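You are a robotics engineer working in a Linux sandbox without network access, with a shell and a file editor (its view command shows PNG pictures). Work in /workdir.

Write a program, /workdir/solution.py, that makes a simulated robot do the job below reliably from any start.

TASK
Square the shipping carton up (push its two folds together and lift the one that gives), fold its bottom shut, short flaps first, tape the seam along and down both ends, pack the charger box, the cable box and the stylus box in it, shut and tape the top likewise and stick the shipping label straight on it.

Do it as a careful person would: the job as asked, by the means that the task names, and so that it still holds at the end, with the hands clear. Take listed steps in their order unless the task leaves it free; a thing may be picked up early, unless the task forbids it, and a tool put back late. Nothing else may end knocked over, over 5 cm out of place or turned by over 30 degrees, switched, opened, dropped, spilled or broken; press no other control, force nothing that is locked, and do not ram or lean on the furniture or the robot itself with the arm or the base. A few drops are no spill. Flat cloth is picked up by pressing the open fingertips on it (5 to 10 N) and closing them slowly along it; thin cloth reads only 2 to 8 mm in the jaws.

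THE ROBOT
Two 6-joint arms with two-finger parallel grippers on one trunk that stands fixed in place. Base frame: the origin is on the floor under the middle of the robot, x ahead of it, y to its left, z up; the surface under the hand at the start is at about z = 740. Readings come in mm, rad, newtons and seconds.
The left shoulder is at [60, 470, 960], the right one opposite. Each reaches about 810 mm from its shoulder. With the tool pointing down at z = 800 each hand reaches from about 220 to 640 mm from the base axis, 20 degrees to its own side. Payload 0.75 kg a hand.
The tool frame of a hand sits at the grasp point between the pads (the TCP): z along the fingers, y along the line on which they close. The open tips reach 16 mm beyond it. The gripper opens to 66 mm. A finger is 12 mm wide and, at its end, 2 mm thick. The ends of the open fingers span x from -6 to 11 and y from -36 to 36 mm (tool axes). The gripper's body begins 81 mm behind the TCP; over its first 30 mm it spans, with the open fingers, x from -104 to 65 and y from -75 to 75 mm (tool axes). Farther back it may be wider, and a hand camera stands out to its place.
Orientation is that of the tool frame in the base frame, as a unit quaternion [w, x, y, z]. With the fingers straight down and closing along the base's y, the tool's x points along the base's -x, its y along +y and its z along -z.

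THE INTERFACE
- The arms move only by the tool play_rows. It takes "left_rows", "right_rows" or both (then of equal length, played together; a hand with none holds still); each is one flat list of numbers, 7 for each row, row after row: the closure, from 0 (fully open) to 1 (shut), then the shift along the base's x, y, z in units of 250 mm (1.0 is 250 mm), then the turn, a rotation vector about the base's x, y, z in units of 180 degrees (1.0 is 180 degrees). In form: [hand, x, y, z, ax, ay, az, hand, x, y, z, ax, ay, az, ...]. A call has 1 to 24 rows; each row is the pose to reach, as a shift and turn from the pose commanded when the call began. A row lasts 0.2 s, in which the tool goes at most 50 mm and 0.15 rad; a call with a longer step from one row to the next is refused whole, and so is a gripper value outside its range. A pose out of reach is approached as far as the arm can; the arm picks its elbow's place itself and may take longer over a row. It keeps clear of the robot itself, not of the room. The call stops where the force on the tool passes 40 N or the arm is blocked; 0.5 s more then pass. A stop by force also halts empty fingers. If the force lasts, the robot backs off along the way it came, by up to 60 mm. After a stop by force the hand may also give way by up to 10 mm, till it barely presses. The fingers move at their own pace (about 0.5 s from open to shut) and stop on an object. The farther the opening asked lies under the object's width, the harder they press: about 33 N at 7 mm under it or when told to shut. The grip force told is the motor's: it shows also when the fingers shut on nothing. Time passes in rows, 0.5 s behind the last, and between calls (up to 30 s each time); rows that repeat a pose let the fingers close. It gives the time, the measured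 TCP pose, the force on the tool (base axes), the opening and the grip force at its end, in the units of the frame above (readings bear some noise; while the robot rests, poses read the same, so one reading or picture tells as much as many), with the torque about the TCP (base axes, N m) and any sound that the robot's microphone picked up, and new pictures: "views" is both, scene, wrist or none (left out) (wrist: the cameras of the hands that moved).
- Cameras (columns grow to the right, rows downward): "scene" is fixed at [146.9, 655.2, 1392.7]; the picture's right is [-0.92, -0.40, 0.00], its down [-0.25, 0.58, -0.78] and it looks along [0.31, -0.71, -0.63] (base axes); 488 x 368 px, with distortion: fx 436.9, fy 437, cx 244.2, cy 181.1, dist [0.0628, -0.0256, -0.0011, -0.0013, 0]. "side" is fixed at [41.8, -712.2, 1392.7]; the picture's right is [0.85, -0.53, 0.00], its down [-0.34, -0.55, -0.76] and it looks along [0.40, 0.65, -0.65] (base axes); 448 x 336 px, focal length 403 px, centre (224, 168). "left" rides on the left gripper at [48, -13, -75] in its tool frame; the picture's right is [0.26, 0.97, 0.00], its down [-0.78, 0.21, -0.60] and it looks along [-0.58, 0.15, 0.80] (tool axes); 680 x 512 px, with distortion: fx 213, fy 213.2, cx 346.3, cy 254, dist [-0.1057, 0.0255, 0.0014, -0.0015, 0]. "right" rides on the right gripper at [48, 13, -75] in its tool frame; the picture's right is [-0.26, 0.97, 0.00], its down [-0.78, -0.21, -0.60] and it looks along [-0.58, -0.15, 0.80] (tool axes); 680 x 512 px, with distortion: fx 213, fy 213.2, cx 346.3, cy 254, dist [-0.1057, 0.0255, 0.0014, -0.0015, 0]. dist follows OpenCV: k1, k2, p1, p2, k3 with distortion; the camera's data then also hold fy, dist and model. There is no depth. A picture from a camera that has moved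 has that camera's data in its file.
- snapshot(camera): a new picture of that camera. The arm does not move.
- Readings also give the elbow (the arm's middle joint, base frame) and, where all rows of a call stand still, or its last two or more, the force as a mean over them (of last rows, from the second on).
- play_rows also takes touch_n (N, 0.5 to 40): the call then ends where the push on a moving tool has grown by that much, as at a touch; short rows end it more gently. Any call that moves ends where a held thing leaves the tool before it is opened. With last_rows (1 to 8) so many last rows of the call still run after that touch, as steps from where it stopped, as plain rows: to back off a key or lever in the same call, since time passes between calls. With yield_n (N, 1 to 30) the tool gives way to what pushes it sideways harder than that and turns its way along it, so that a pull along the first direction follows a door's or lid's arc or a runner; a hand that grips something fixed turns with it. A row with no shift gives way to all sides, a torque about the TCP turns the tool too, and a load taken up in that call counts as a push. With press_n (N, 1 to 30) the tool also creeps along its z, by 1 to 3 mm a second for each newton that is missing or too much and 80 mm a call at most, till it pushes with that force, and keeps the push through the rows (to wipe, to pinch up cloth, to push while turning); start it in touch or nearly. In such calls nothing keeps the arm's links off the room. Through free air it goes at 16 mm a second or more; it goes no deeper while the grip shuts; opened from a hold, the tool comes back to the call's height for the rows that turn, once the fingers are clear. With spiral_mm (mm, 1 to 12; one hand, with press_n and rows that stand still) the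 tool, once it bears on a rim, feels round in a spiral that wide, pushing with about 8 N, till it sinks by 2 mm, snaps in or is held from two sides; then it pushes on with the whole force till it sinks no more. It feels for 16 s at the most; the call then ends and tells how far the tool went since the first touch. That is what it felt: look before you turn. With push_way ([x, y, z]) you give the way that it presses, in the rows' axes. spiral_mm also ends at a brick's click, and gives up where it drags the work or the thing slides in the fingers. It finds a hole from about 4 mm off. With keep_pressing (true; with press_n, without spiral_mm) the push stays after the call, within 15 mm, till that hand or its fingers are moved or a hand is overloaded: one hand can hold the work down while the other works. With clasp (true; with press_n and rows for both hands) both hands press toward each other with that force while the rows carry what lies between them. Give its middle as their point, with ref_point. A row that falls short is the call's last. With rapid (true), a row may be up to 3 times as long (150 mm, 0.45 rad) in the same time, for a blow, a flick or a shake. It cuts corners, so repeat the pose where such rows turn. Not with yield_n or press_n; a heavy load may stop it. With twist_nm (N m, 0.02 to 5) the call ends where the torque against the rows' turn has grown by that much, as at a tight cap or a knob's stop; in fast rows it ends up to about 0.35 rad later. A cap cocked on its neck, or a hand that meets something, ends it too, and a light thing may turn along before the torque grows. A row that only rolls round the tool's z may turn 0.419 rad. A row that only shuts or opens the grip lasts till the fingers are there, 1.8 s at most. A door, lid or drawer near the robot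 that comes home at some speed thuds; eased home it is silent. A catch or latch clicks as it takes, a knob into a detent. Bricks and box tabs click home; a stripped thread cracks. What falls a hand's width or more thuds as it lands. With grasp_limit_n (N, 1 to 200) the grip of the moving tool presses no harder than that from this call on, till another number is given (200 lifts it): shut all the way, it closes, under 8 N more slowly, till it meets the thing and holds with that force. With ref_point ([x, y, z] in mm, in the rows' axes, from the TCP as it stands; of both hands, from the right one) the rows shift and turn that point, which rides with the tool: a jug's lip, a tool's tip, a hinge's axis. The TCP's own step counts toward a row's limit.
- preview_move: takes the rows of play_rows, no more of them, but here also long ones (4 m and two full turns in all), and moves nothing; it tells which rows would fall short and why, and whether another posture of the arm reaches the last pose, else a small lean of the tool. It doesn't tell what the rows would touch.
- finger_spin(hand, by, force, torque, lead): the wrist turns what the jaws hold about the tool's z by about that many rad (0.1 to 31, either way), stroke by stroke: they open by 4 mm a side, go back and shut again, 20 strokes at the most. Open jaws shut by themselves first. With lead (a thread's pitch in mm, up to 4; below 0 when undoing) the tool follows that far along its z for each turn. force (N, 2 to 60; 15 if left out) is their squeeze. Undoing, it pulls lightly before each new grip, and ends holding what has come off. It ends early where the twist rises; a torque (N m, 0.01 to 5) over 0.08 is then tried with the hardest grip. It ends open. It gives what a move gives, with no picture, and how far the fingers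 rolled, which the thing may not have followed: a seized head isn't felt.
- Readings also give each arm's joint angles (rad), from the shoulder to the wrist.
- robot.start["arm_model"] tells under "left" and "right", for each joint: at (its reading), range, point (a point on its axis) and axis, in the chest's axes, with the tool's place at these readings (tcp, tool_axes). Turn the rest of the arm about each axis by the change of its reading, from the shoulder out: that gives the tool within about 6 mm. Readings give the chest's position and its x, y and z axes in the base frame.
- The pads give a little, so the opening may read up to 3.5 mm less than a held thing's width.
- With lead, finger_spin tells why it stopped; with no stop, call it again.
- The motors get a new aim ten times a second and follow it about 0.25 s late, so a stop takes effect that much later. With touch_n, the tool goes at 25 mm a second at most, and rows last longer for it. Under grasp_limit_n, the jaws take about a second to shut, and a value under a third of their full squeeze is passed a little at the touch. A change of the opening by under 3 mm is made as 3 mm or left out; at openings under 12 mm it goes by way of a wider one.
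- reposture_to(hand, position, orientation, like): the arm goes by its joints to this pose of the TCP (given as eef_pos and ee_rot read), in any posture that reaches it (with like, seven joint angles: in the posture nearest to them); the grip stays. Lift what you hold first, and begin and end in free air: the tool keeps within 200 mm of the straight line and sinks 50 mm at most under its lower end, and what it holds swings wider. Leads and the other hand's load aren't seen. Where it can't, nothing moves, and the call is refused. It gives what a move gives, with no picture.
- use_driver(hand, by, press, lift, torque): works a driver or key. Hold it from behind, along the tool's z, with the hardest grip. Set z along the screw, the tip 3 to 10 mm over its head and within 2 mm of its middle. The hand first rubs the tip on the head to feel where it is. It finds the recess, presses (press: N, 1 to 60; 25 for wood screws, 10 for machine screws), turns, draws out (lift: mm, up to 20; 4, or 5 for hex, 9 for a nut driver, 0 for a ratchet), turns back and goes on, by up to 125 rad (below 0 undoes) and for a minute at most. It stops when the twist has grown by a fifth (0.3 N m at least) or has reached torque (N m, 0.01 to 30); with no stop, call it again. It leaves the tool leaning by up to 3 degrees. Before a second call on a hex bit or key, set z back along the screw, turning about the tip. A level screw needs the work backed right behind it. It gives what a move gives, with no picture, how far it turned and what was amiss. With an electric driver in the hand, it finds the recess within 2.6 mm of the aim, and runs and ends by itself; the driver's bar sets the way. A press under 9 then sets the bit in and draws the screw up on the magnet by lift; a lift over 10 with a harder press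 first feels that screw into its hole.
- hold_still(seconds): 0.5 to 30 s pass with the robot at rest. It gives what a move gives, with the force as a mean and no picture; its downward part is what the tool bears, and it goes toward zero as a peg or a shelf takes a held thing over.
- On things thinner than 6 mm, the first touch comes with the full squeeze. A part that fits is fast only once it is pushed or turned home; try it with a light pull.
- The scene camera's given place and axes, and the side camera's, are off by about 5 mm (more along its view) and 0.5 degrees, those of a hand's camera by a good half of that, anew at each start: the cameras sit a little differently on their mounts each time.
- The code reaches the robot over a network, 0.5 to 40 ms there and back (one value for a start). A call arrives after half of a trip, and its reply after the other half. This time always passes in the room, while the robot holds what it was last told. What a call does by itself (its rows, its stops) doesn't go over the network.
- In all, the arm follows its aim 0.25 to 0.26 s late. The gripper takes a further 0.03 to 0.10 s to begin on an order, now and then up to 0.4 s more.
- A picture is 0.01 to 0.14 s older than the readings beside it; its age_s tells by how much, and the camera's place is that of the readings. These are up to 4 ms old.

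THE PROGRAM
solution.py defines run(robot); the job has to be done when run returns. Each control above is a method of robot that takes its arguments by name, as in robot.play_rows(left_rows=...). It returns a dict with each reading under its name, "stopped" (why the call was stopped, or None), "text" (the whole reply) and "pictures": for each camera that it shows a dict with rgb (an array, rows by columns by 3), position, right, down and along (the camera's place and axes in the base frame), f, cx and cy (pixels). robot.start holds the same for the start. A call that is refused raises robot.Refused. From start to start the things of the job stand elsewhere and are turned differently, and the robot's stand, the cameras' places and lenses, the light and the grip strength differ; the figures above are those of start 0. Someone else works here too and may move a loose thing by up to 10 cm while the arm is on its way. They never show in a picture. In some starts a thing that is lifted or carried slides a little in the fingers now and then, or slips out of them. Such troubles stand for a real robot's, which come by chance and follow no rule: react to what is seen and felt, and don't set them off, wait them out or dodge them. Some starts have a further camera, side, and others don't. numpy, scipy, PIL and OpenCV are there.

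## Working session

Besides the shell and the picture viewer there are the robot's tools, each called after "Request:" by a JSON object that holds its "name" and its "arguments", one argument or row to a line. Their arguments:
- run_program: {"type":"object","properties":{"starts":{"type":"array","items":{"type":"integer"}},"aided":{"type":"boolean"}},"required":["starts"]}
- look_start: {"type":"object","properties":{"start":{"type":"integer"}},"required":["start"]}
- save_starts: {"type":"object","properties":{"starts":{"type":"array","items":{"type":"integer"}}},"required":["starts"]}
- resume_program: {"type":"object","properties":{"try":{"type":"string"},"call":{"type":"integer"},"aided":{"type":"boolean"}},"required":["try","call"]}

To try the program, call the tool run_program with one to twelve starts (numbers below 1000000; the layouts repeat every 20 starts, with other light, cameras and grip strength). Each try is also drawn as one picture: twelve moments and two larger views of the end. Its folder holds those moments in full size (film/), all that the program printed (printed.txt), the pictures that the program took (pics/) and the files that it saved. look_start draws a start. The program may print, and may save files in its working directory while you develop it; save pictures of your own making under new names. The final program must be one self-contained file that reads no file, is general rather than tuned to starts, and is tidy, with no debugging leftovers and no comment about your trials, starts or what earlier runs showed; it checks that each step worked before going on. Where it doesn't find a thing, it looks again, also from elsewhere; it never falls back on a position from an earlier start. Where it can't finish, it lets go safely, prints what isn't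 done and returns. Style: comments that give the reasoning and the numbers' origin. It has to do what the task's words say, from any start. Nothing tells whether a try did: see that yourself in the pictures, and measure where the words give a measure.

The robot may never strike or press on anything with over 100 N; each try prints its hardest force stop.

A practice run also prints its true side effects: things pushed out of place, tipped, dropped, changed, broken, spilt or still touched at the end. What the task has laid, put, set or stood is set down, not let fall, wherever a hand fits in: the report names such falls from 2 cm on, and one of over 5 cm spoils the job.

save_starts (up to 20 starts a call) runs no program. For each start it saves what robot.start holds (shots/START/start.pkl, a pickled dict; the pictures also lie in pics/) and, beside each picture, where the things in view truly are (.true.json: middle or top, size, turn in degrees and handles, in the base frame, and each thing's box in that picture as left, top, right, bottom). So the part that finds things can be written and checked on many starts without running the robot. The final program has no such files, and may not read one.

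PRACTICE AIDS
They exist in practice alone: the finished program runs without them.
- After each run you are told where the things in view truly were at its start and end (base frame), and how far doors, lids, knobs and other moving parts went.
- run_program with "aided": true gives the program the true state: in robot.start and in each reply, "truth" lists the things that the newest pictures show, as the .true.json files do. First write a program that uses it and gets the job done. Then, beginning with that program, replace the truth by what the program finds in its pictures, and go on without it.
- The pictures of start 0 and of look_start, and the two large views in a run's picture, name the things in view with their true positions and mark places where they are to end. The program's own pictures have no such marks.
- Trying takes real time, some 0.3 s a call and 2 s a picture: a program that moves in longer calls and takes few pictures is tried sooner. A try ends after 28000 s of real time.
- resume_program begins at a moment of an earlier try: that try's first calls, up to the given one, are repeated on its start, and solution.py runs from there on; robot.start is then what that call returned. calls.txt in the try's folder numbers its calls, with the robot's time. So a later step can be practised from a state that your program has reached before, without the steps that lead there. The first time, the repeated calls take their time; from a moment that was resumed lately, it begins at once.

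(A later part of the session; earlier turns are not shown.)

Request:
{"name": "run_program", "arguments": {
  "starts": [419,400,401,402,403,404,417]
}}

```text
start 419: the program ran to its end; ended at 1748 s after 1001 calls; force stops 0; side effects: none; picture: runs/117_start419/film.png
truly, at the start (base frame, mm): shipping carton middle [401.0, -132.0, 742.0], turned -90.0 degrees; charger box middle [370.0, 62.0, 758.0], turned -165.0 degrees; shipping carton inside top [357.0, -132.0, 818.0], turned -90.0 degrees; cable box middle [375.0, 262.0, 752.0], turned -33.0 degrees; stylus box middle [257.0, 96.0, 751.0], turned -95.0 degrees; shipping label middle [523.0, 117.0, 815.0], turned -60.0 degrees; shipping carton back wall middle [402.0, -282.0, 751.0], turned to 178.0 degrees (shut 90.0, open 0.0); shipping carton back bottom flap middle [313.0, -282.0, 751.0], turned to 0.0 degrees (shut 90.0, open 0.0); shipping carton front bottom flap middle [312.0, -132.0, 742.0], turned to 0.0 degrees (shut 90.0, open 0.0); shipping carton right wall middle [402.0, -317.0, 744.0], turned to 2.0 degrees (shut 90.0, open 0.0); shipping carton right bottom flap middle [317.0, -317.0, 744.0], turned to -0.0 degrees (shut 90.0, open 0.0); shipping carton left wall middle [401.0, -97.0, 748.0], turned to 2.0 degrees (shut 90.0, open 0.0); shipping carton left bottom flap middle [316.0, -97.0, 748.0], turned to 0.0 degrees (shut 90.0, open 0.0); shipping carton back top flap middle [490.0, -282.0, 751.0], turned to 0.0 degrees (shut 90.0, open 0.0); shipping carton front top flap middle [490.0, -132.0, 742.0], turned to 0.0 degrees (shut 90.0, open 0.0); shipping carton left top flap middle [486.0, -97.0, 748.0], turned to 0.0 degrees (shut 90.0, open 0.0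)
truly, at the end (base frame, mm): shipping carton middle [436.0, -204.0, 792.0], turned -85.0 degrees; shipping label middle [322.0, -215.0, 845.0], turned -176.0 degrees; shipping carton right top flap middle [365.0, -287.0, 838.0], turned to 91.5 degrees (shut 90.0, open 0.0); shipping carton back top flap middle [321.0, -219.0, 843.0], turned to 90.4 degrees (shut 90.0, open 0.0); shipping carton right wall middle [369.0, -324.0, 792.0], turned to 88.2 degrees (shut 90.0, open 0.0); shipping carton front top flap middle [398.0, -207.0, 843.0], turned to 90.3 degrees (shut 90.0, open 0.0); shipping carton back wall middle [283.0, -222.0, 792.0], turned to 91.8 degrees (shut 90.0, open 0.0); shipping carton left top flap middle [354.0, -140.0, 839.0], turned to 90.7 degrees (shut 90.0, open 0.0); shipping carton left wall middle [349.0, -102.0, 792.0], turned to 88.2 degrees (shut 90.0, open 0.0); leaflet middle [636.0, -259.0, 873.0], turned -92.0 degrees
truly, parts that move: shipping carton back wall turns from 90 (shut) to 0 (open) degrees: 178 at the start, 45 to 178 on the way, 91.8 at the end; shipping carton back bottom flap turns from 90 (shut) to 0 (open) degrees: 0 at the start, -1.7 to 90.4 on the way, 90.1 at the end; shipping carton front bottom flap turns from 90 (shut) to 0 (open) degrees: 0 at the start, 0 to 90.4 on the way, 90.1 at the end; shipping carton right wall turns from 90 (shut) to 0 (open) degrees: 2 at the start, 2 to 135 on the way, 88.2 at the end; shipping carton right bottom flap turns from 90 (shut) to 0 (open) degrees: -0 at the start, -0 to 153.7 on the way, 89.8 at the end; shipping carton left wall turns from 90 (shut) to 0 (open) degrees: 2 at the start, 2 to 135 on the way, 88.2 at the end; shipping carton left bottom flap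 turns from 90 (shut) to 0 (open) degrees: 0 at the start, 0 to 155.1 on the way, 89.7 at the end; shipping carton back top flap turns from 90 (shut) to 0 (open) degrees: 0 at the start, -47.9 to 90.4 on the way, 90.4 at the end
The carton is packed, taped and labelled.

start 400: the program ran to its end; ended at 1691 s after 964 calls; force stops 0; side effects: none; picture: runs/117_start400/film.png
truly, at the start (base frame, mm): shipping carton middle [375.0, -110.0, 742.0], turned -92.0 degrees; charger box middle [419.0, 226.0, 758.0], turned 76.0 degrees; shipping carton inside top [331.0, -108.0, 818.0], turned -92.0 degrees; cable box middle [403.0, 78.0, 752.0], turned -49.0 degrees; stylus box middle [281.0, 178.0, 751.0], turned -80.0 degrees; shipping label middle [585.0, 111.0, 815.0], turned -67.0 degrees; shipping carton back wall middle [369.0, -260.0, 751.0], turned to 178.0 degrees (shut 90.0, open 0.0); shipping carton back bottom flap middle [281.0, -257.0, 751.0], turned to 0.0 degrees (shut 90.0, open 0.0); shipping carton left bottom flap middle [292.0, -72.0, 748.0], turned to 0.0 degrees (shut 90.0, open 0.0); shipping carton back top flap middle [458.0, -263.0, 751.0], turned to 0.0 degrees (shut 90.0, open 0.0); shipping carton left wall middle [377.0, -75.0, 748.0], turned to 2.0 degrees (shut 90.0, open 0.0); shipping carton front bottom flap middle [287.0, -107.0, 742.0], turned to 0.0 degrees (shut 90.0, open 0.0); shipping carton front top flap middle [464.0, -114.0, 742.0], turned to 0.0 degrees (shut 90.0, open 0.0); shipping carton left top flap middle [461.0, -78.0, 748.0], turned to 0.0 degrees (shut 90.0, open 0.0); label feeder middle [609.0, 121.0, 777.0], turned -67.0 degrees; leaflet middle [772.0, -196.0, 873.0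], turned -91.0 degrees
truly, at the end (base frame, mm): shipping carton middle [444.0, -198.0, 792.0], turned -79.0 degrees; shipping label middle [334.0, -216.0, 845.0], turned -169.0 degrees; shipping carton right top flap middle [383.0, -282.0, 838.0], turned to 91.0 degrees (shut 90.0, open 0.0); shipping carton back top flap middle [330.0, -214.0, 843.0], turned to 90.3 degrees (shut 90.0, open 0.0); shipping carton front top flap middle [406.0, -205.0, 843.0], turned to 90.3 degrees (shut 90.0, open 0.0); shipping carton right wall middle [389.0, -319.0, 792.0], turned to 92.2 degrees (shut 90.0, open 0.0); shipping carton back wall middle [292.0, -221.0, 792.0], turned to 87.8 degrees (shut 90.0, open 0.0); shipping carton left top flap middle [353.0, -137.0, 838.0], turned to 91.1 degrees (shut 90.0, open 0.0); shipping carton left wall middle [347.0, -100.0, 792.0], turned to 92.2 degrees (shut 90.0, open 0.0)
truly, parts that move: shipping carton back wall turns from 90 (shut) to 0 (open) degrees: 178 at the start, 45 to 178 on the way, 87.8 at the end; shipping carton back bottom flap turns from 90 (shut) to 0 (open) degrees: 0 at the start, -2.3 to 90.5 on the way, 90 at the end; shipping carton left bottom flap turns from 90 (shut) to 0 (open) degrees: 0 at the start, 0 to 154.2 on the way, 89.7 at the end; shipping carton back top flap turns from 90 (shut) to 0 (open) degrees: 0 at the start, -47.1 to 90.4 on the way, 90.3 at the end; shipping carton left wall turns from 90 (shut) to 0 (open) degrees: 2 at the start, 2 to 135 on the way, 92.2 at the end; shipping carton front bottom flap turns from 90 (shut) to 0 (open) degrees: 0 at the start, 0 to 90.5 on the way, 90 at the end; shipping carton front top flap turns from 90 (shut) to 0 (open) degrees: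 0 at the start, -44.5 to 90.4 on the way, 90.3 at the end; shipping carton left top flap turns from 90 (shut) to 0 (open) degrees: 0 at the start, 0 to 150.6 on the way, 91.1 at the end
The carton is packed, taped and labelled.

start 401: the program ran to its end; ended at 1983 s after 1163 calls; force stops 0; side effects: none; picture: runs/117_start401/film.png
truly, at the start (base frame, mm): shipping carton middle [321.0, -224.0, 742.0], turned -91.0 degrees; charger box middle [348.0, -23.0, 758.0], turned -114.0 degrees; shipping carton inside top [276.0, -223.0, 818.0], turned -91.0 degrees; cable box middle [455.0, 173.0, 752.0], turned 0.0 degrees; stylus box middle [251.0, 68.0, 751.0], turned -93.0 degrees; shipping label middle [526.0, 45.0, 815.0], turned -124.0 degrees; shipping carton back top flap middle [406.0, -376.0, 751.0], turned to 0.0 degrees (shut 90.0, open 0.0); shipping carton back wall middle [318.0, -374.0, 751.0], turned to 178.0 degrees (shut 90.0, open 0.0); shipping carton front top flap middle [410.0, -226.0, 742.0], turned to 0.0 degrees (shut 90.0, open 0.0); shipping carton left top flap middle [407.0, -191.0, 748.0], turned to 0.0 degrees (shut 90.0, open 0.0); leaflet middle [649.0, -342.0, 873.0], turned -86.0 degrees; shipping carton left wall middle [322.0, -189.0, 748.0], turned to 2.0 degrees (shut 90.0, open 0.0); label feeder middle [548.0, 31.0, 777.0], turned -124.0 degrees; shipping carton back bottom flap middle [229.0, -372.0, 751.0], turned to 0.0 degrees (shut 90.0, open 0.0); shipping carton front bottom flap middle [232.0, -222.0, 742.0], turned to 0.0 degrees (shut 90.0, open 0.0); shipping carton left bottom flap middle [237.0, -187.0, 748.0], turned to 0.0 degrees (shut 90.0, open 0.0)
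truly, at the end (base frame, mm): shipping carton middle [440.0, -197.0, 792.0], turned -84.0 degrees; shipping label middle [335.0, -212.0, 845.0], turned -174.0 degrees; shipping carton right top flap middle [371.0, -280.0, 838.0], turned to 92.0 degrees (shut 90.0, open 0.0); shipping carton back top flap middle [326.0, -213.0, 843.0], turned to 90.4 degrees (shut 90.0, open 0.0); shipping carton right wall middle [375.0, -318.0, 792.0], turned to 88.5 degrees (shut 90.0, open 0.0); shipping carton front top flap middle [402.0, -201.0, 843.0], turned to 90.3 degrees (shut 90.0, open 0.0); shipping carton back wall middle [288.0, -216.0, 792.0], turned to 91.5 degrees (shut 90.0, open 0.0); shipping carton left top flap middle [358.0, -133.0, 839.0], turned to 90.7 degrees (shut 90.0, open 0.0); shipping carton left wall middle [353.0, -96.0, 792.0], turned to 88.5 degrees (shut 90.0, open 0.0); leaflet middle [649.0, -342.0, 873.0], turned -86.0 degrees
truly, parts that move: shipping carton back top flap turns from 90 (shut) to 0 (open) degrees: 0 at the start, -42.4 to 90.4 on the way, 90.4 at the end; shipping carton back wall turns from 90 (shut) to 0 (open) degrees: 178 at the start, 45 to 178 on the way, 91.5 at the end; shipping carton front top flap turns from 90 (shut) to 0 (open) degrees: 0 at the start, -47 to 90.4 on the way, 90.3 at the end; shipping carton left top flap turns from 90 (shut) to 0 (open) degrees: 0 at the start, 0 to 150 on the way, 90.7 at the end; shipping carton left wall turns from 90 (shut) to 0 (open) degrees: 2 at the start, 2 to 135 on the way, 88.5 at the end; shipping carton back bottom flap turns from 90 (shut) to 0 (open) degrees: 0 at the start, -1.9 to 90.6 on the way, 90.1 at the end; shipping carton front bottom flap turns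 from 90 (shut) to 0 (open) degrees: 0 at the start, 0 to 90.5 on the way, 90.1 at the end; shipping carton left bottom flap turns from 90 (shut) to 0 (open) degrees: 0 at the start, 0 to 156.2 on the way, 89.8 at the end
Trouble with squaring the carton: the fold does not give.
The carton is packed, taped and labelled.

start 402: the program ran to its end; ended at 1935 s after 1124 calls; force stops 0; side effects: none; picture: runs/117_start402/film.png
truly, at the start (base frame, mm): shipping carton middle [378.0, -210.0, 742.0], turned -86.0 degrees; charger box middle [513.0, -29.0, 758.0], turned -168.0 degrees; shipping carton inside top [333.0, -214.0, 818.0], turned -86.0 degrees; cable box middle [337.0, 87.0, 752.0], turned 107.0 degrees; stylus box middle [270.0, 75.0, 751.0], turned -88.0 degrees; shipping label middle [485.0, 95.0, 815.0], turned -90.0 degrees; label feeder middle [511.0, 95.0, 777.0], turned -90.0 degrees; shipping carton left wall middle [375.0, -175.0, 748.0], turned to 2.0 degrees (shut 90.0, open 0.0); shipping carton left bottom flap middle [291.0, -182.0, 748.0], turned to 0.0 degrees (shut 90.0, open 0.0); shipping carton front bottom flap middle [289.0, -217.0, 742.0], turned to 0.0 degrees (shut 90.0, open 0.0); shipping carton left top flap middle [460.0, -169.0, 748.0], turned to 0.0 degrees (shut 90.0, open 0.0); shipping carton front top flap middle [466.0, -204.0, 742.0], turned to 0.0 degrees (shut 90.0, open 0.0); shipping carton back wall middle [389.0, -360.0, 751.0], turned to 178.0 degrees (shut 90.0, open 0.0); shipping carton back bottom flap middle [300.0, -366.0, 751.0], turned to 0.0 degrees (shut 90.0, open 0.0); shipping carton back top flap middle [477.0, -353.0, 751.0], turned to 0.0 degrees (shut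 90.0, open 0.0); shipping carton right wall middle [391.0, -395.0, 744.0], turned to 2.0 degrees (shut 90.0, open 0.0)
truly, at the end (base frame, mm): shipping carton middle [450.0, -201.0, 792.0], turned -81.0 degrees; shipping label middle [347.0, -216.0, 845.0], turned -171.0 degrees; shipping carton right top flap middle [385.0, -288.0, 837.0], turned to 92.8 degrees (shut 90.0, open 0.0); shipping carton back top flap middle [336.0, -223.0, 843.0], turned to 90.4 degrees (shut 90.0, open 0.0); shipping carton front top flap middle [412.0, -207.0, 843.0], turned to 90.3 degrees (shut 90.0, open 0.0); shipping carton right wall middle [391.0, -325.0, 792.0], turned to 88.5 degrees (shut 90.0, open 0.0); shipping carton back wall middle [299.0, -229.0, 792.0], turned to 91.5 degrees (shut 90.0, open 0.0); shipping carton left top flap middle [364.0, -142.0, 838.0], turned to 91.3 degrees (shut 90.0, open 0.0); red tape gun middle [396.0, -593.0, 769.0], turned 11.0 degrees; shipping carton left wall middle [357.0, -104.0, 792.0], turned to 88.5 degrees (shut 90.0, open 0.0)
truly, parts that move: shipping carton left wall turns from 90 (shut) to 0 (open) degrees: 2 at the start, 2 to 135 on the way, 88.5 at the end; shipping carton left bottom flap turns from 90 (shut) to 0 (open) degrees: 0 at the start, 0 to 158.2 on the way, 89.8 at the end; shipping carton front bottom flap turns from 90 (shut) to 0 (open) degrees: 0 at the start, 0 to 90.6 on the way, 90.1 at the end; shipping carton left top flap turns from 90 (shut) to 0 (open) degrees: 0 at the start, 0 to 150.4 on the way, 91.3 at the end; shipping carton front top flap turns from 90 (shut) to 0 (open) degrees: 0 at the start, -50.3 to 90.5 on the way, 90.3 at the end; shipping carton back wall turns from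 90 (shut) to 0 (open) degrees: 178 at the start, 45 to 178 on the way, 91.5 at the end; shipping carton back bottom flap turns from 90 (shut) to 0 (open) degrees: 0 at the start, -1.9 to 90.5 on the way, 90 at the end; shipping carton back top flap turns from 90 (shut) to 0 (open) degrees: 0 at the start, -42.7 to 90.4 on the way, 90.4 at the end
The carton is packed, taped and labelled.

start 403: the program ran to its end; ended at 1743 s after 1033 calls; force stops 0; side effects: none; picture: runs/117_start403/film.png
truly, at the start (base frame, mm): charger box middle [494.0, -3.0, 758.0], turned -95.0 degrees; shipping carton inside top [410.0, -166.0, 818.0], turned -109.0 degrees; cable box middle [555.0, 233.0, 752.0], turned 54.0 degrees; stylus box middle [392.0, 131.0, 751.0], turned -102.0 degrees; shipping label middle [624.0, 64.0, 815.0], turned -88.0 degrees; shipping carton left bottom flap middle [383.0, -120.0, 748.0], turned to 0.0 degrees (shut 90.0, open 0.0); shipping carton front bottom flap middle [368.0, -152.0, 742.0], turned to 0.0 degrees (shut 90.0, open 0.0); shipping carton back bottom flap middle [320.0, -294.0, 751.0], turned to 0.0 degrees (shut 90.0, open 0.0); shipping carton left wall middle [463.0, -147.0, 748.0], turned to 2.0 degrees (shut 90.0, open 0.0); shipping carton right bottom flap middle [313.0, -329.0, 744.0], turned to -0.0 degrees (shut 90.0, open 0.0); shipping carton back wall middle [404.0, -323.0, 751.0], turned to 178.0 degrees (shut 90.0, open 0.0); shipping carton right wall middle [393.0, -356.0, 744.0], turned to 2.0 degrees (shut 90.0, open 0.0); shipping carton left top flap middle [544.0, -174.0, 748.0], turned to 0.0 degrees (shut 90.0, open 0.0); shipping carton front top flap middle [536.0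, -209.0, 742.0], turned to 0.0 degrees (shut 90.0, open 0.0); shipping carton back top flap middle [489.0, -351.0, 751.0], turned to 0.0 degrees (shut 90.0, open 0.0); shipping carton right top flap middle [474.0, -383.0, 744.0], turned to -0.0 degrees (shut 90.0, open 0.0)
truly, at the end (base frame, mm): shipping carton middle [468.0, -202.0, 792.0], turned -86.0 degrees; shipping label middle [364.0, -211.0, 845.0], turned -176.0 degrees; shipping carton right top flap middle [395.0, -283.0, 838.0], turned to 91.3 degrees (shut 90.0, open 0.0); shipping carton back top flap middle [353.0, -215.0, 843.0], turned to 90.3 degrees (shut 90.0, open 0.0); shipping carton right wall middle [399.0, -321.0, 792.0], turned to 87.7 degrees (shut 90.0, open 0.0); shipping carton front top flap middle [430.0, -204.0, 843.0], turned to 90.3 degrees (shut 90.0, open 0.0); shipping carton back wall middle [315.0, -218.0, 792.0], turned to 92.3 degrees (shut 90.0, open 0.0); shipping carton left top flap middle [388.0, -136.0, 839.0], turned to 90.2 degrees (shut 90.0, open 0.0); shipping carton left wall middle [384.0, -98.0, 792.0], turned to 87.7 degrees (shut 90.0, open 0.0)
truly, parts that move: shipping carton left bottom flap turns from 90 (shut) to 0 (open) degrees: 0 at the start, 0 to 156 on the way, 89.8 at the end; shipping carton front bottom flap turns from 90 (shut) to 0 (open) degrees: 0 at the start, 0 to 90.5 on the way, 90 at the end; shipping carton back bottom flap turns from 90 (shut) to 0 (open) degrees: 0 at the start, -1.8 to 90.5 on the way, 90.1 at the end; shipping carton left wall turns from 90 (shut) to 0 (open) degrees: 2 at the start, 2 to 134.2 on the way, 87.7 at the end; shipping carton right bottom flap turns from 90 (shut) to 0 (open) degrees: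 -0 at the start, -0 to 156.7 on the way, 89.7 at the end; shipping carton back wall turns from 90 (shut) to 0 (open) degrees: 178 at the start, 45.8 to 178 on the way, 92.3 at the end; shipping carton right wall turns from 90 (shut) to 0 (open) degrees: 2 at the start, 2 to 134.2 on the way, 87.7 at the end; shipping carton left top flap turns from 90 (shut) to 0 (open) degrees: 0 at the start, 0 to 149.8 on the way, 90.2 at the end
The carton is packed, taped and labelled.

start 404: the program ran to its end; ended at 1994 s after 1179 calls; force stops 0; side effects: none; picture: runs/117_start404/film.png
truly, at the start (base frame, mm): shipping carton middle [375.0, -175.0, 742.0], turned -90.0 degrees; charger box middle [357.0, 4.0, 758.0], turned -106.0 degrees; shipping carton inside top [330.0, -175.0, 818.0], turned -90.0 degrees; cable box middle [392.0, 135.0, 752.0], turned 107.0 degrees; stylus box middle [252.0, 113.0, 751.0], turned -85.0 degrees; shipping label middle [485.0, 95.0, 815.0], turned -90.0 degrees; shipping carton back wall middle [375.0, -325.0, 751.0], turned to 178.0 degrees (shut 90.0, open 0.0); shipping carton back top flap middle [464.0, -325.0, 751.0], turned to 0.0 degrees (shut 90.0, open 0.0); shipping carton right wall middle [375.0, -360.0, 744.0], turned to 2.0 degrees (shut 90.0, open 0.0); shipping carton back bottom flap middle [286.0, -325.0, 751.0], turned to 0.0 degrees (shut 90.0, open 0.0); shipping carton right top flap middle [460.0, -360.0, 744.0], turned to -0.0 degrees (shut 90.0, open 0.0); shipping carton right bottom flap middle [290.0, -360.0, 744.0], turned to -0.0 degrees (shut 90.0, open 0.0); shipping carton left wall middle [375.0, -140.0, 748.0], turned to 2.0 degrees (shut 90.0, open 0.0);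 shipping carton front top flap middle [464.0, -175.0, 742.0], turned to 0.0 degrees (shut 90.0, open 0.0); shipping carton left top flap middle [460.0, -140.0, 748.0], turned to 0.0 degrees (shut 90.0, open 0.0); shipping carton front bottom flap middle [286.0, -175.0, 742.0], turned to 0.0 degrees (shut 90.0, open 0.0)
truly, at the end (base frame, mm): shipping carton middle [458.0, -209.0, 792.0], turned -85.0 degrees; shipping label middle [347.0, -223.0, 845.0], turned -175.0 degrees; shipping carton right top flap middle [387.0, -291.0, 839.0], turned to 90.0 degrees (shut 90.0, open 0.0); shipping carton back top flap middle [343.0, -223.0, 843.0], turned to 90.3 degrees (shut 90.0, open 0.0); shipping carton right wall middle [392.0, -329.0, 792.0], turned to 88.3 degrees (shut 90.0, open 0.0); shipping carton front top flap middle [420.0, -212.0, 843.0], turned to 90.3 degrees (shut 90.0, open 0.0); shipping carton back wall middle [305.0, -227.0, 792.0], turned to 91.7 degrees (shut 90.0, open 0.0); shipping carton left top flap middle [376.0, -144.0, 839.0], turned to 90.6 degrees (shut 90.0, open 0.0); red tape gun middle [397.0, -589.0, 769.0], turned 10.0 degrees; shipping carton left wall middle [371.0, -106.0, 792.0], turned to 88.3 degrees (shut 90.0, open 0.0)
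truly, parts that move: shipping carton back wall turns from 90 (shut) to 0 (open) degrees: 178 at the start, 45 to 178 on the way, 91.7 at the end; shipping carton back top flap turns from 90 (shut) to 0 (open) degrees: 0 at the start, -45.1 to 90.3 on the way, 90.3 at the end; shipping carton right wall turns from 90 (shut) to 0 (open) degrees: 2 at the start, 2 to 135 on the way, 88.3 at the end; shipping carton back bottom flap turns from 90 (shut) to 0 (open) degrees: 0 at the start, -1.9 to 90.5 on the way, 90 at the end; shipping carton right top flap turns from 90 (shut) to 0 (open) degrees: -0 at the start, -3.3 to 147.2 on the way, 90 at the end; shipping carton right bottom flap turns from 90 (shut) to 0 (open) degrees: -0 at the start, -0 to 156.6 on the way, 89.8 at the end; shipping carton left wall turns from 90 (shut) to 0 (open) degrees: 2 at the start, 2 to 135 on the way, 88.3 at the end; shipping carton front top flap turns from 90 (shut) to 0 (open) degrees: 0 at the start, -46.7 to 90.4 on the way, 90.3 at the end
Trouble with taping the top: a move was stopped (stopped in row 16 (right hand): the held thing left the tool; the commanded pose is now the measured one).
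The carton is packed, taped and labelled.

start 417: the program ran to its end; ended at 1786 s after 1014 calls; force stops 0; side effects: none; picture: runs/117_start417/film.png
truly, at the start (base frame, mm): charger box middle [454.0, -111.0, 758.0], turned -21.0 degrees; shipping carton inside top [430.0, -275.0, 818.0], turned -90.0 degrees; cable box middle [446.0, 138.0, 752.0], turned -80.0 degrees; stylus box middle [415.0, 30.0, 751.0], turned 174.0 degrees; shipping label middle [585.0, -5.0, 815.0], turned -90.0 degrees; shipping carton back wall middle [475.0, -425.0, 751.0], turned to 178.0 degrees (shut 90.0, open 0.0); shipping carton left wall middle [475.0, -240.0, 748.0], turned to 2.0 degrees (shut 90.0, open 0.0); shipping carton front bottom flap middle [386.0, -275.0, 742.0], turned to 0.0 degrees (shut 90.0, open 0.0); shipping carton back bottom flap middle [386.0, -425.0, 751.0], turned to 0.0 degrees (shut 90.0, open 0.0); shipping carton left bottom flap middle [390.0, -240.0, 748.0], turned to 0.0 degrees (shut 90.0, open 0.0); shipping carton right wall middle [475.0, -460.0, 744.0], turned to 2.0 degrees (shut 90.0, open 0.0); shipping carton front top flap middle [564.0, -275.0, 742.0], turned to 0.0 degrees (shut 90.0, open 0.0); shipping carton back top flap middle [564.0, -425.0, 751.0], turned to 0.0 degrees (shut 90.0, open 0.0); shipping carton left top flap middle [560.0, -240.0, 748.0], turned to 0.0 degrees (shut 90.0, open 0.0); shipping carton right bottom flap middle [390.0, -460.0, 744.0], turned to -0.0 degrees (shut 90.0, open 0.0); shipping carton right top flap middle [560.0, -460.0, 744.0], turned to -0.0 degrees (shut 90.0, open 0.0)
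truly, at the end (base frame, mm): shipping carton middle [465.0, -182.0, 792.0], turned -74.0 degrees; shipping label middle [364.0, -213.0, 845.0], turned -164.0 degrees; shipping carton right top flap middle [412.0, -273.0, 838.0], turned to 91.9 degrees (shut 90.0, open 0.0); shipping carton back top flap middle [354.0, -213.0, 843.0], turned to 90.4 degrees (shut 90.0, open 0.0); shipping carton right wall middle [422.0, -310.0, 792.0], turned to 90.1 degrees (shut 90.0, open 0.0); shipping carton front top flap middle [429.0, -192.0, 843.0], turned to 90.4 degrees (shut 90.0, open 0.0); shipping carton back wall middle [317.0, -223.0, 792.0], turned to 89.9 degrees (shut 90.0, open 0.0); shipping carton left top flap middle [371.0, -132.0, 838.0], turned to 91.7 degrees (shut 90.0, open 0.0); shipping carton left wall middle [361.0, -95.0, 792.0], turned to 90.1 degrees (shut 90.0, open 0.0)
truly, parts that move: shipping carton back wall turns from 90 (shut) to 0 (open) degrees: 178 at the start, 45 to 178 on the way, 89.9 at the end; shipping carton left wall turns from 90 (shut) to 0 (open) degrees: 2 at the start, 2 to 135 on the way, 90.1 at the end; shipping carton front bottom flap turns from 90 (shut) to 0 (open) degrees: 0 at the start, 0 to 90.5 on the way, 90 at the end; shipping carton back bottom flap turns from 90 (shut) to 0 (open) degrees: 0 at the start, -1.8 to 90.4 on the way, 90 at the end; shipping carton left bottom flap turns from 90 (shut) to 0 (open) degrees: 0 at the start, 0 to 153.8 on the way, 89.7 at the end; shipping carton right wall turns from 90 (shut) to 0 (open) degrees: 2 at the start, 2 to 135 on the way, 90.1 at the end; shipping carton front top flap turns from 90 (shut) to 0 (open) degrees: 0 at the start, -41.1 to 90.5 on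 the way, 90.4 at the end; shipping carton back top flap turns from 90 (shut) to 0 (open) degrees: 0 at the start, -46.7 to 90.4 on the way, 90.4 at the end
The carton is packed, taped and labelled.
```

```bash
cd /workdir && python3 sheet.py v/a.png runs/117_start419 runs/117_start400 runs/117_start401 runs/117_start402; python3 sheet.py v/b.png runs/117_start403 runs/117_start404 runs/117_start417
```

```text
(no output)
```

View /workdir/v/a.png

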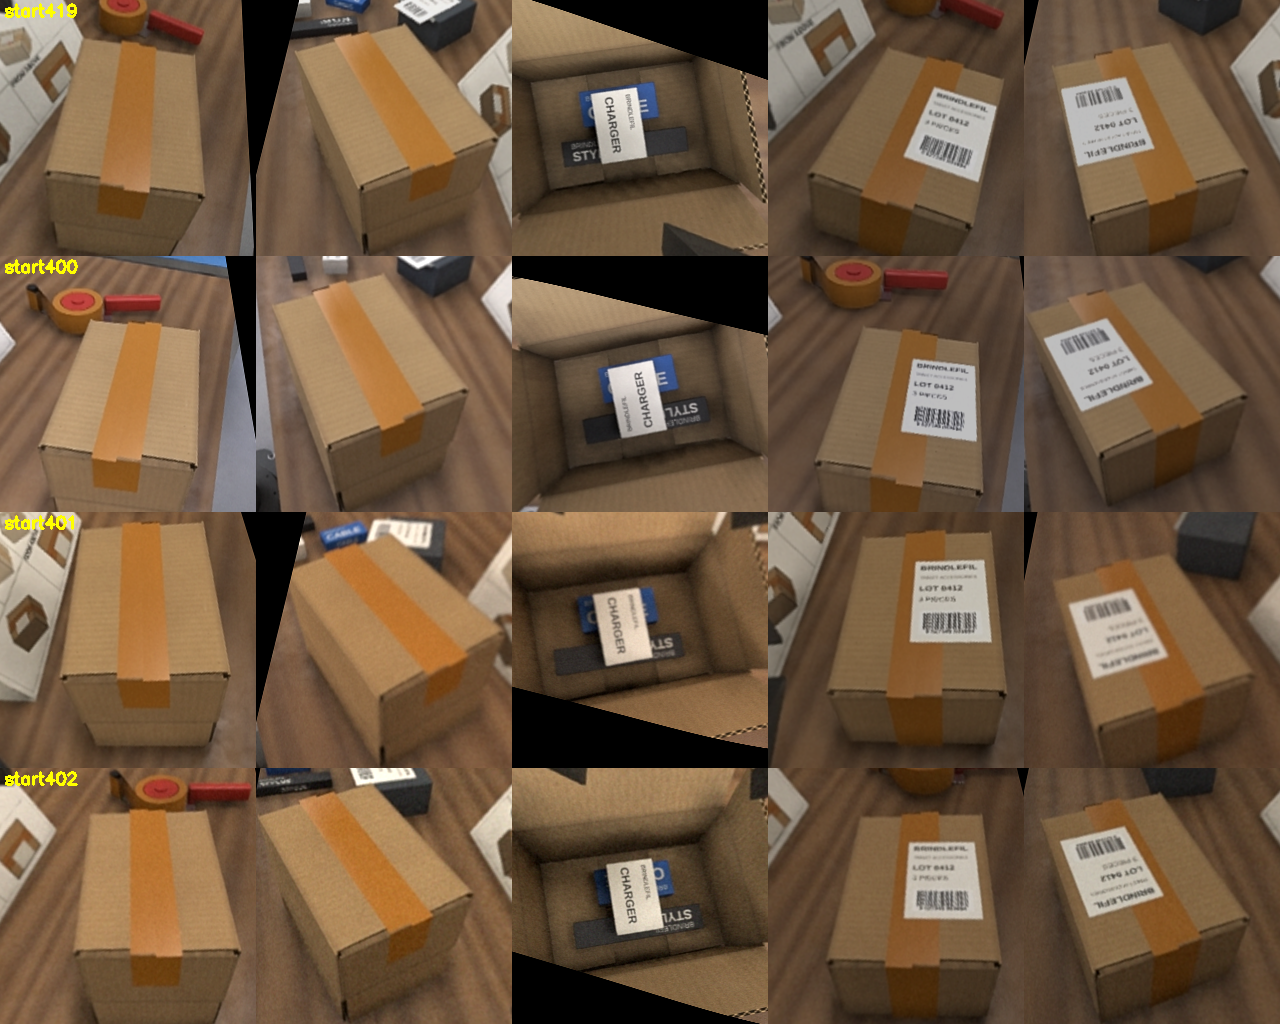

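View /workdir/v/b.png

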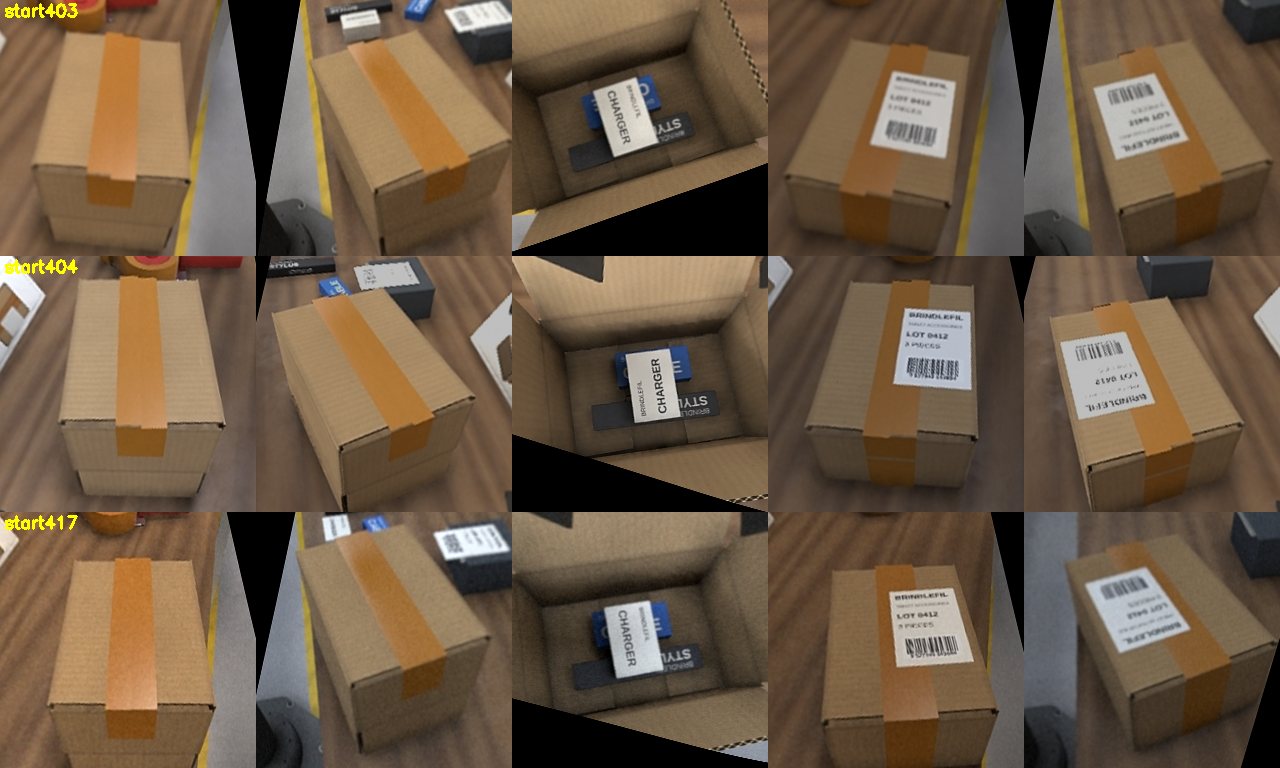

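```bash
cd /workdir && grep -n "left the tool" runs/117_start404/calls.txt | head; cat runs/117_start404/printed.txt; ls runs/117_start404; head -3 runs/117_start404/calls.txt; cat /tmp/pl.py | head -30
```

```text
Trouble with taping the top: a move was stopped (stopped in row 16 (right hand): the held thing left the tool; the commanded pose is now the measured one).
The carton is packed, taped and labelled.
calls.txt
film
film.png
pics
printed.txt
solution.py
1 1.6 s play_rows
2 4.7 s play_rows
3 4.7 s snapshot
import sys,glob,json,os,numpy as np
D=sys.argv[1]; a,b=int(sys.argv[2]),int(sys.argv[3])
P=sorted((int(os.path.basename(f).split('_')[0]),os.path.basename(f)[:-5].split('_')[1],json.load(open(f))) for f in glob.glob(D+'/pics/*.json') if 'true' not in f)
print(' '.join('%d%s%s'%(n,c[:2],'' if c in('scene','side') or len(sys.argv)>4 else np.round(j['position']).astype(int).tolist()) for n,c,j in P if a<=n<=b))
```

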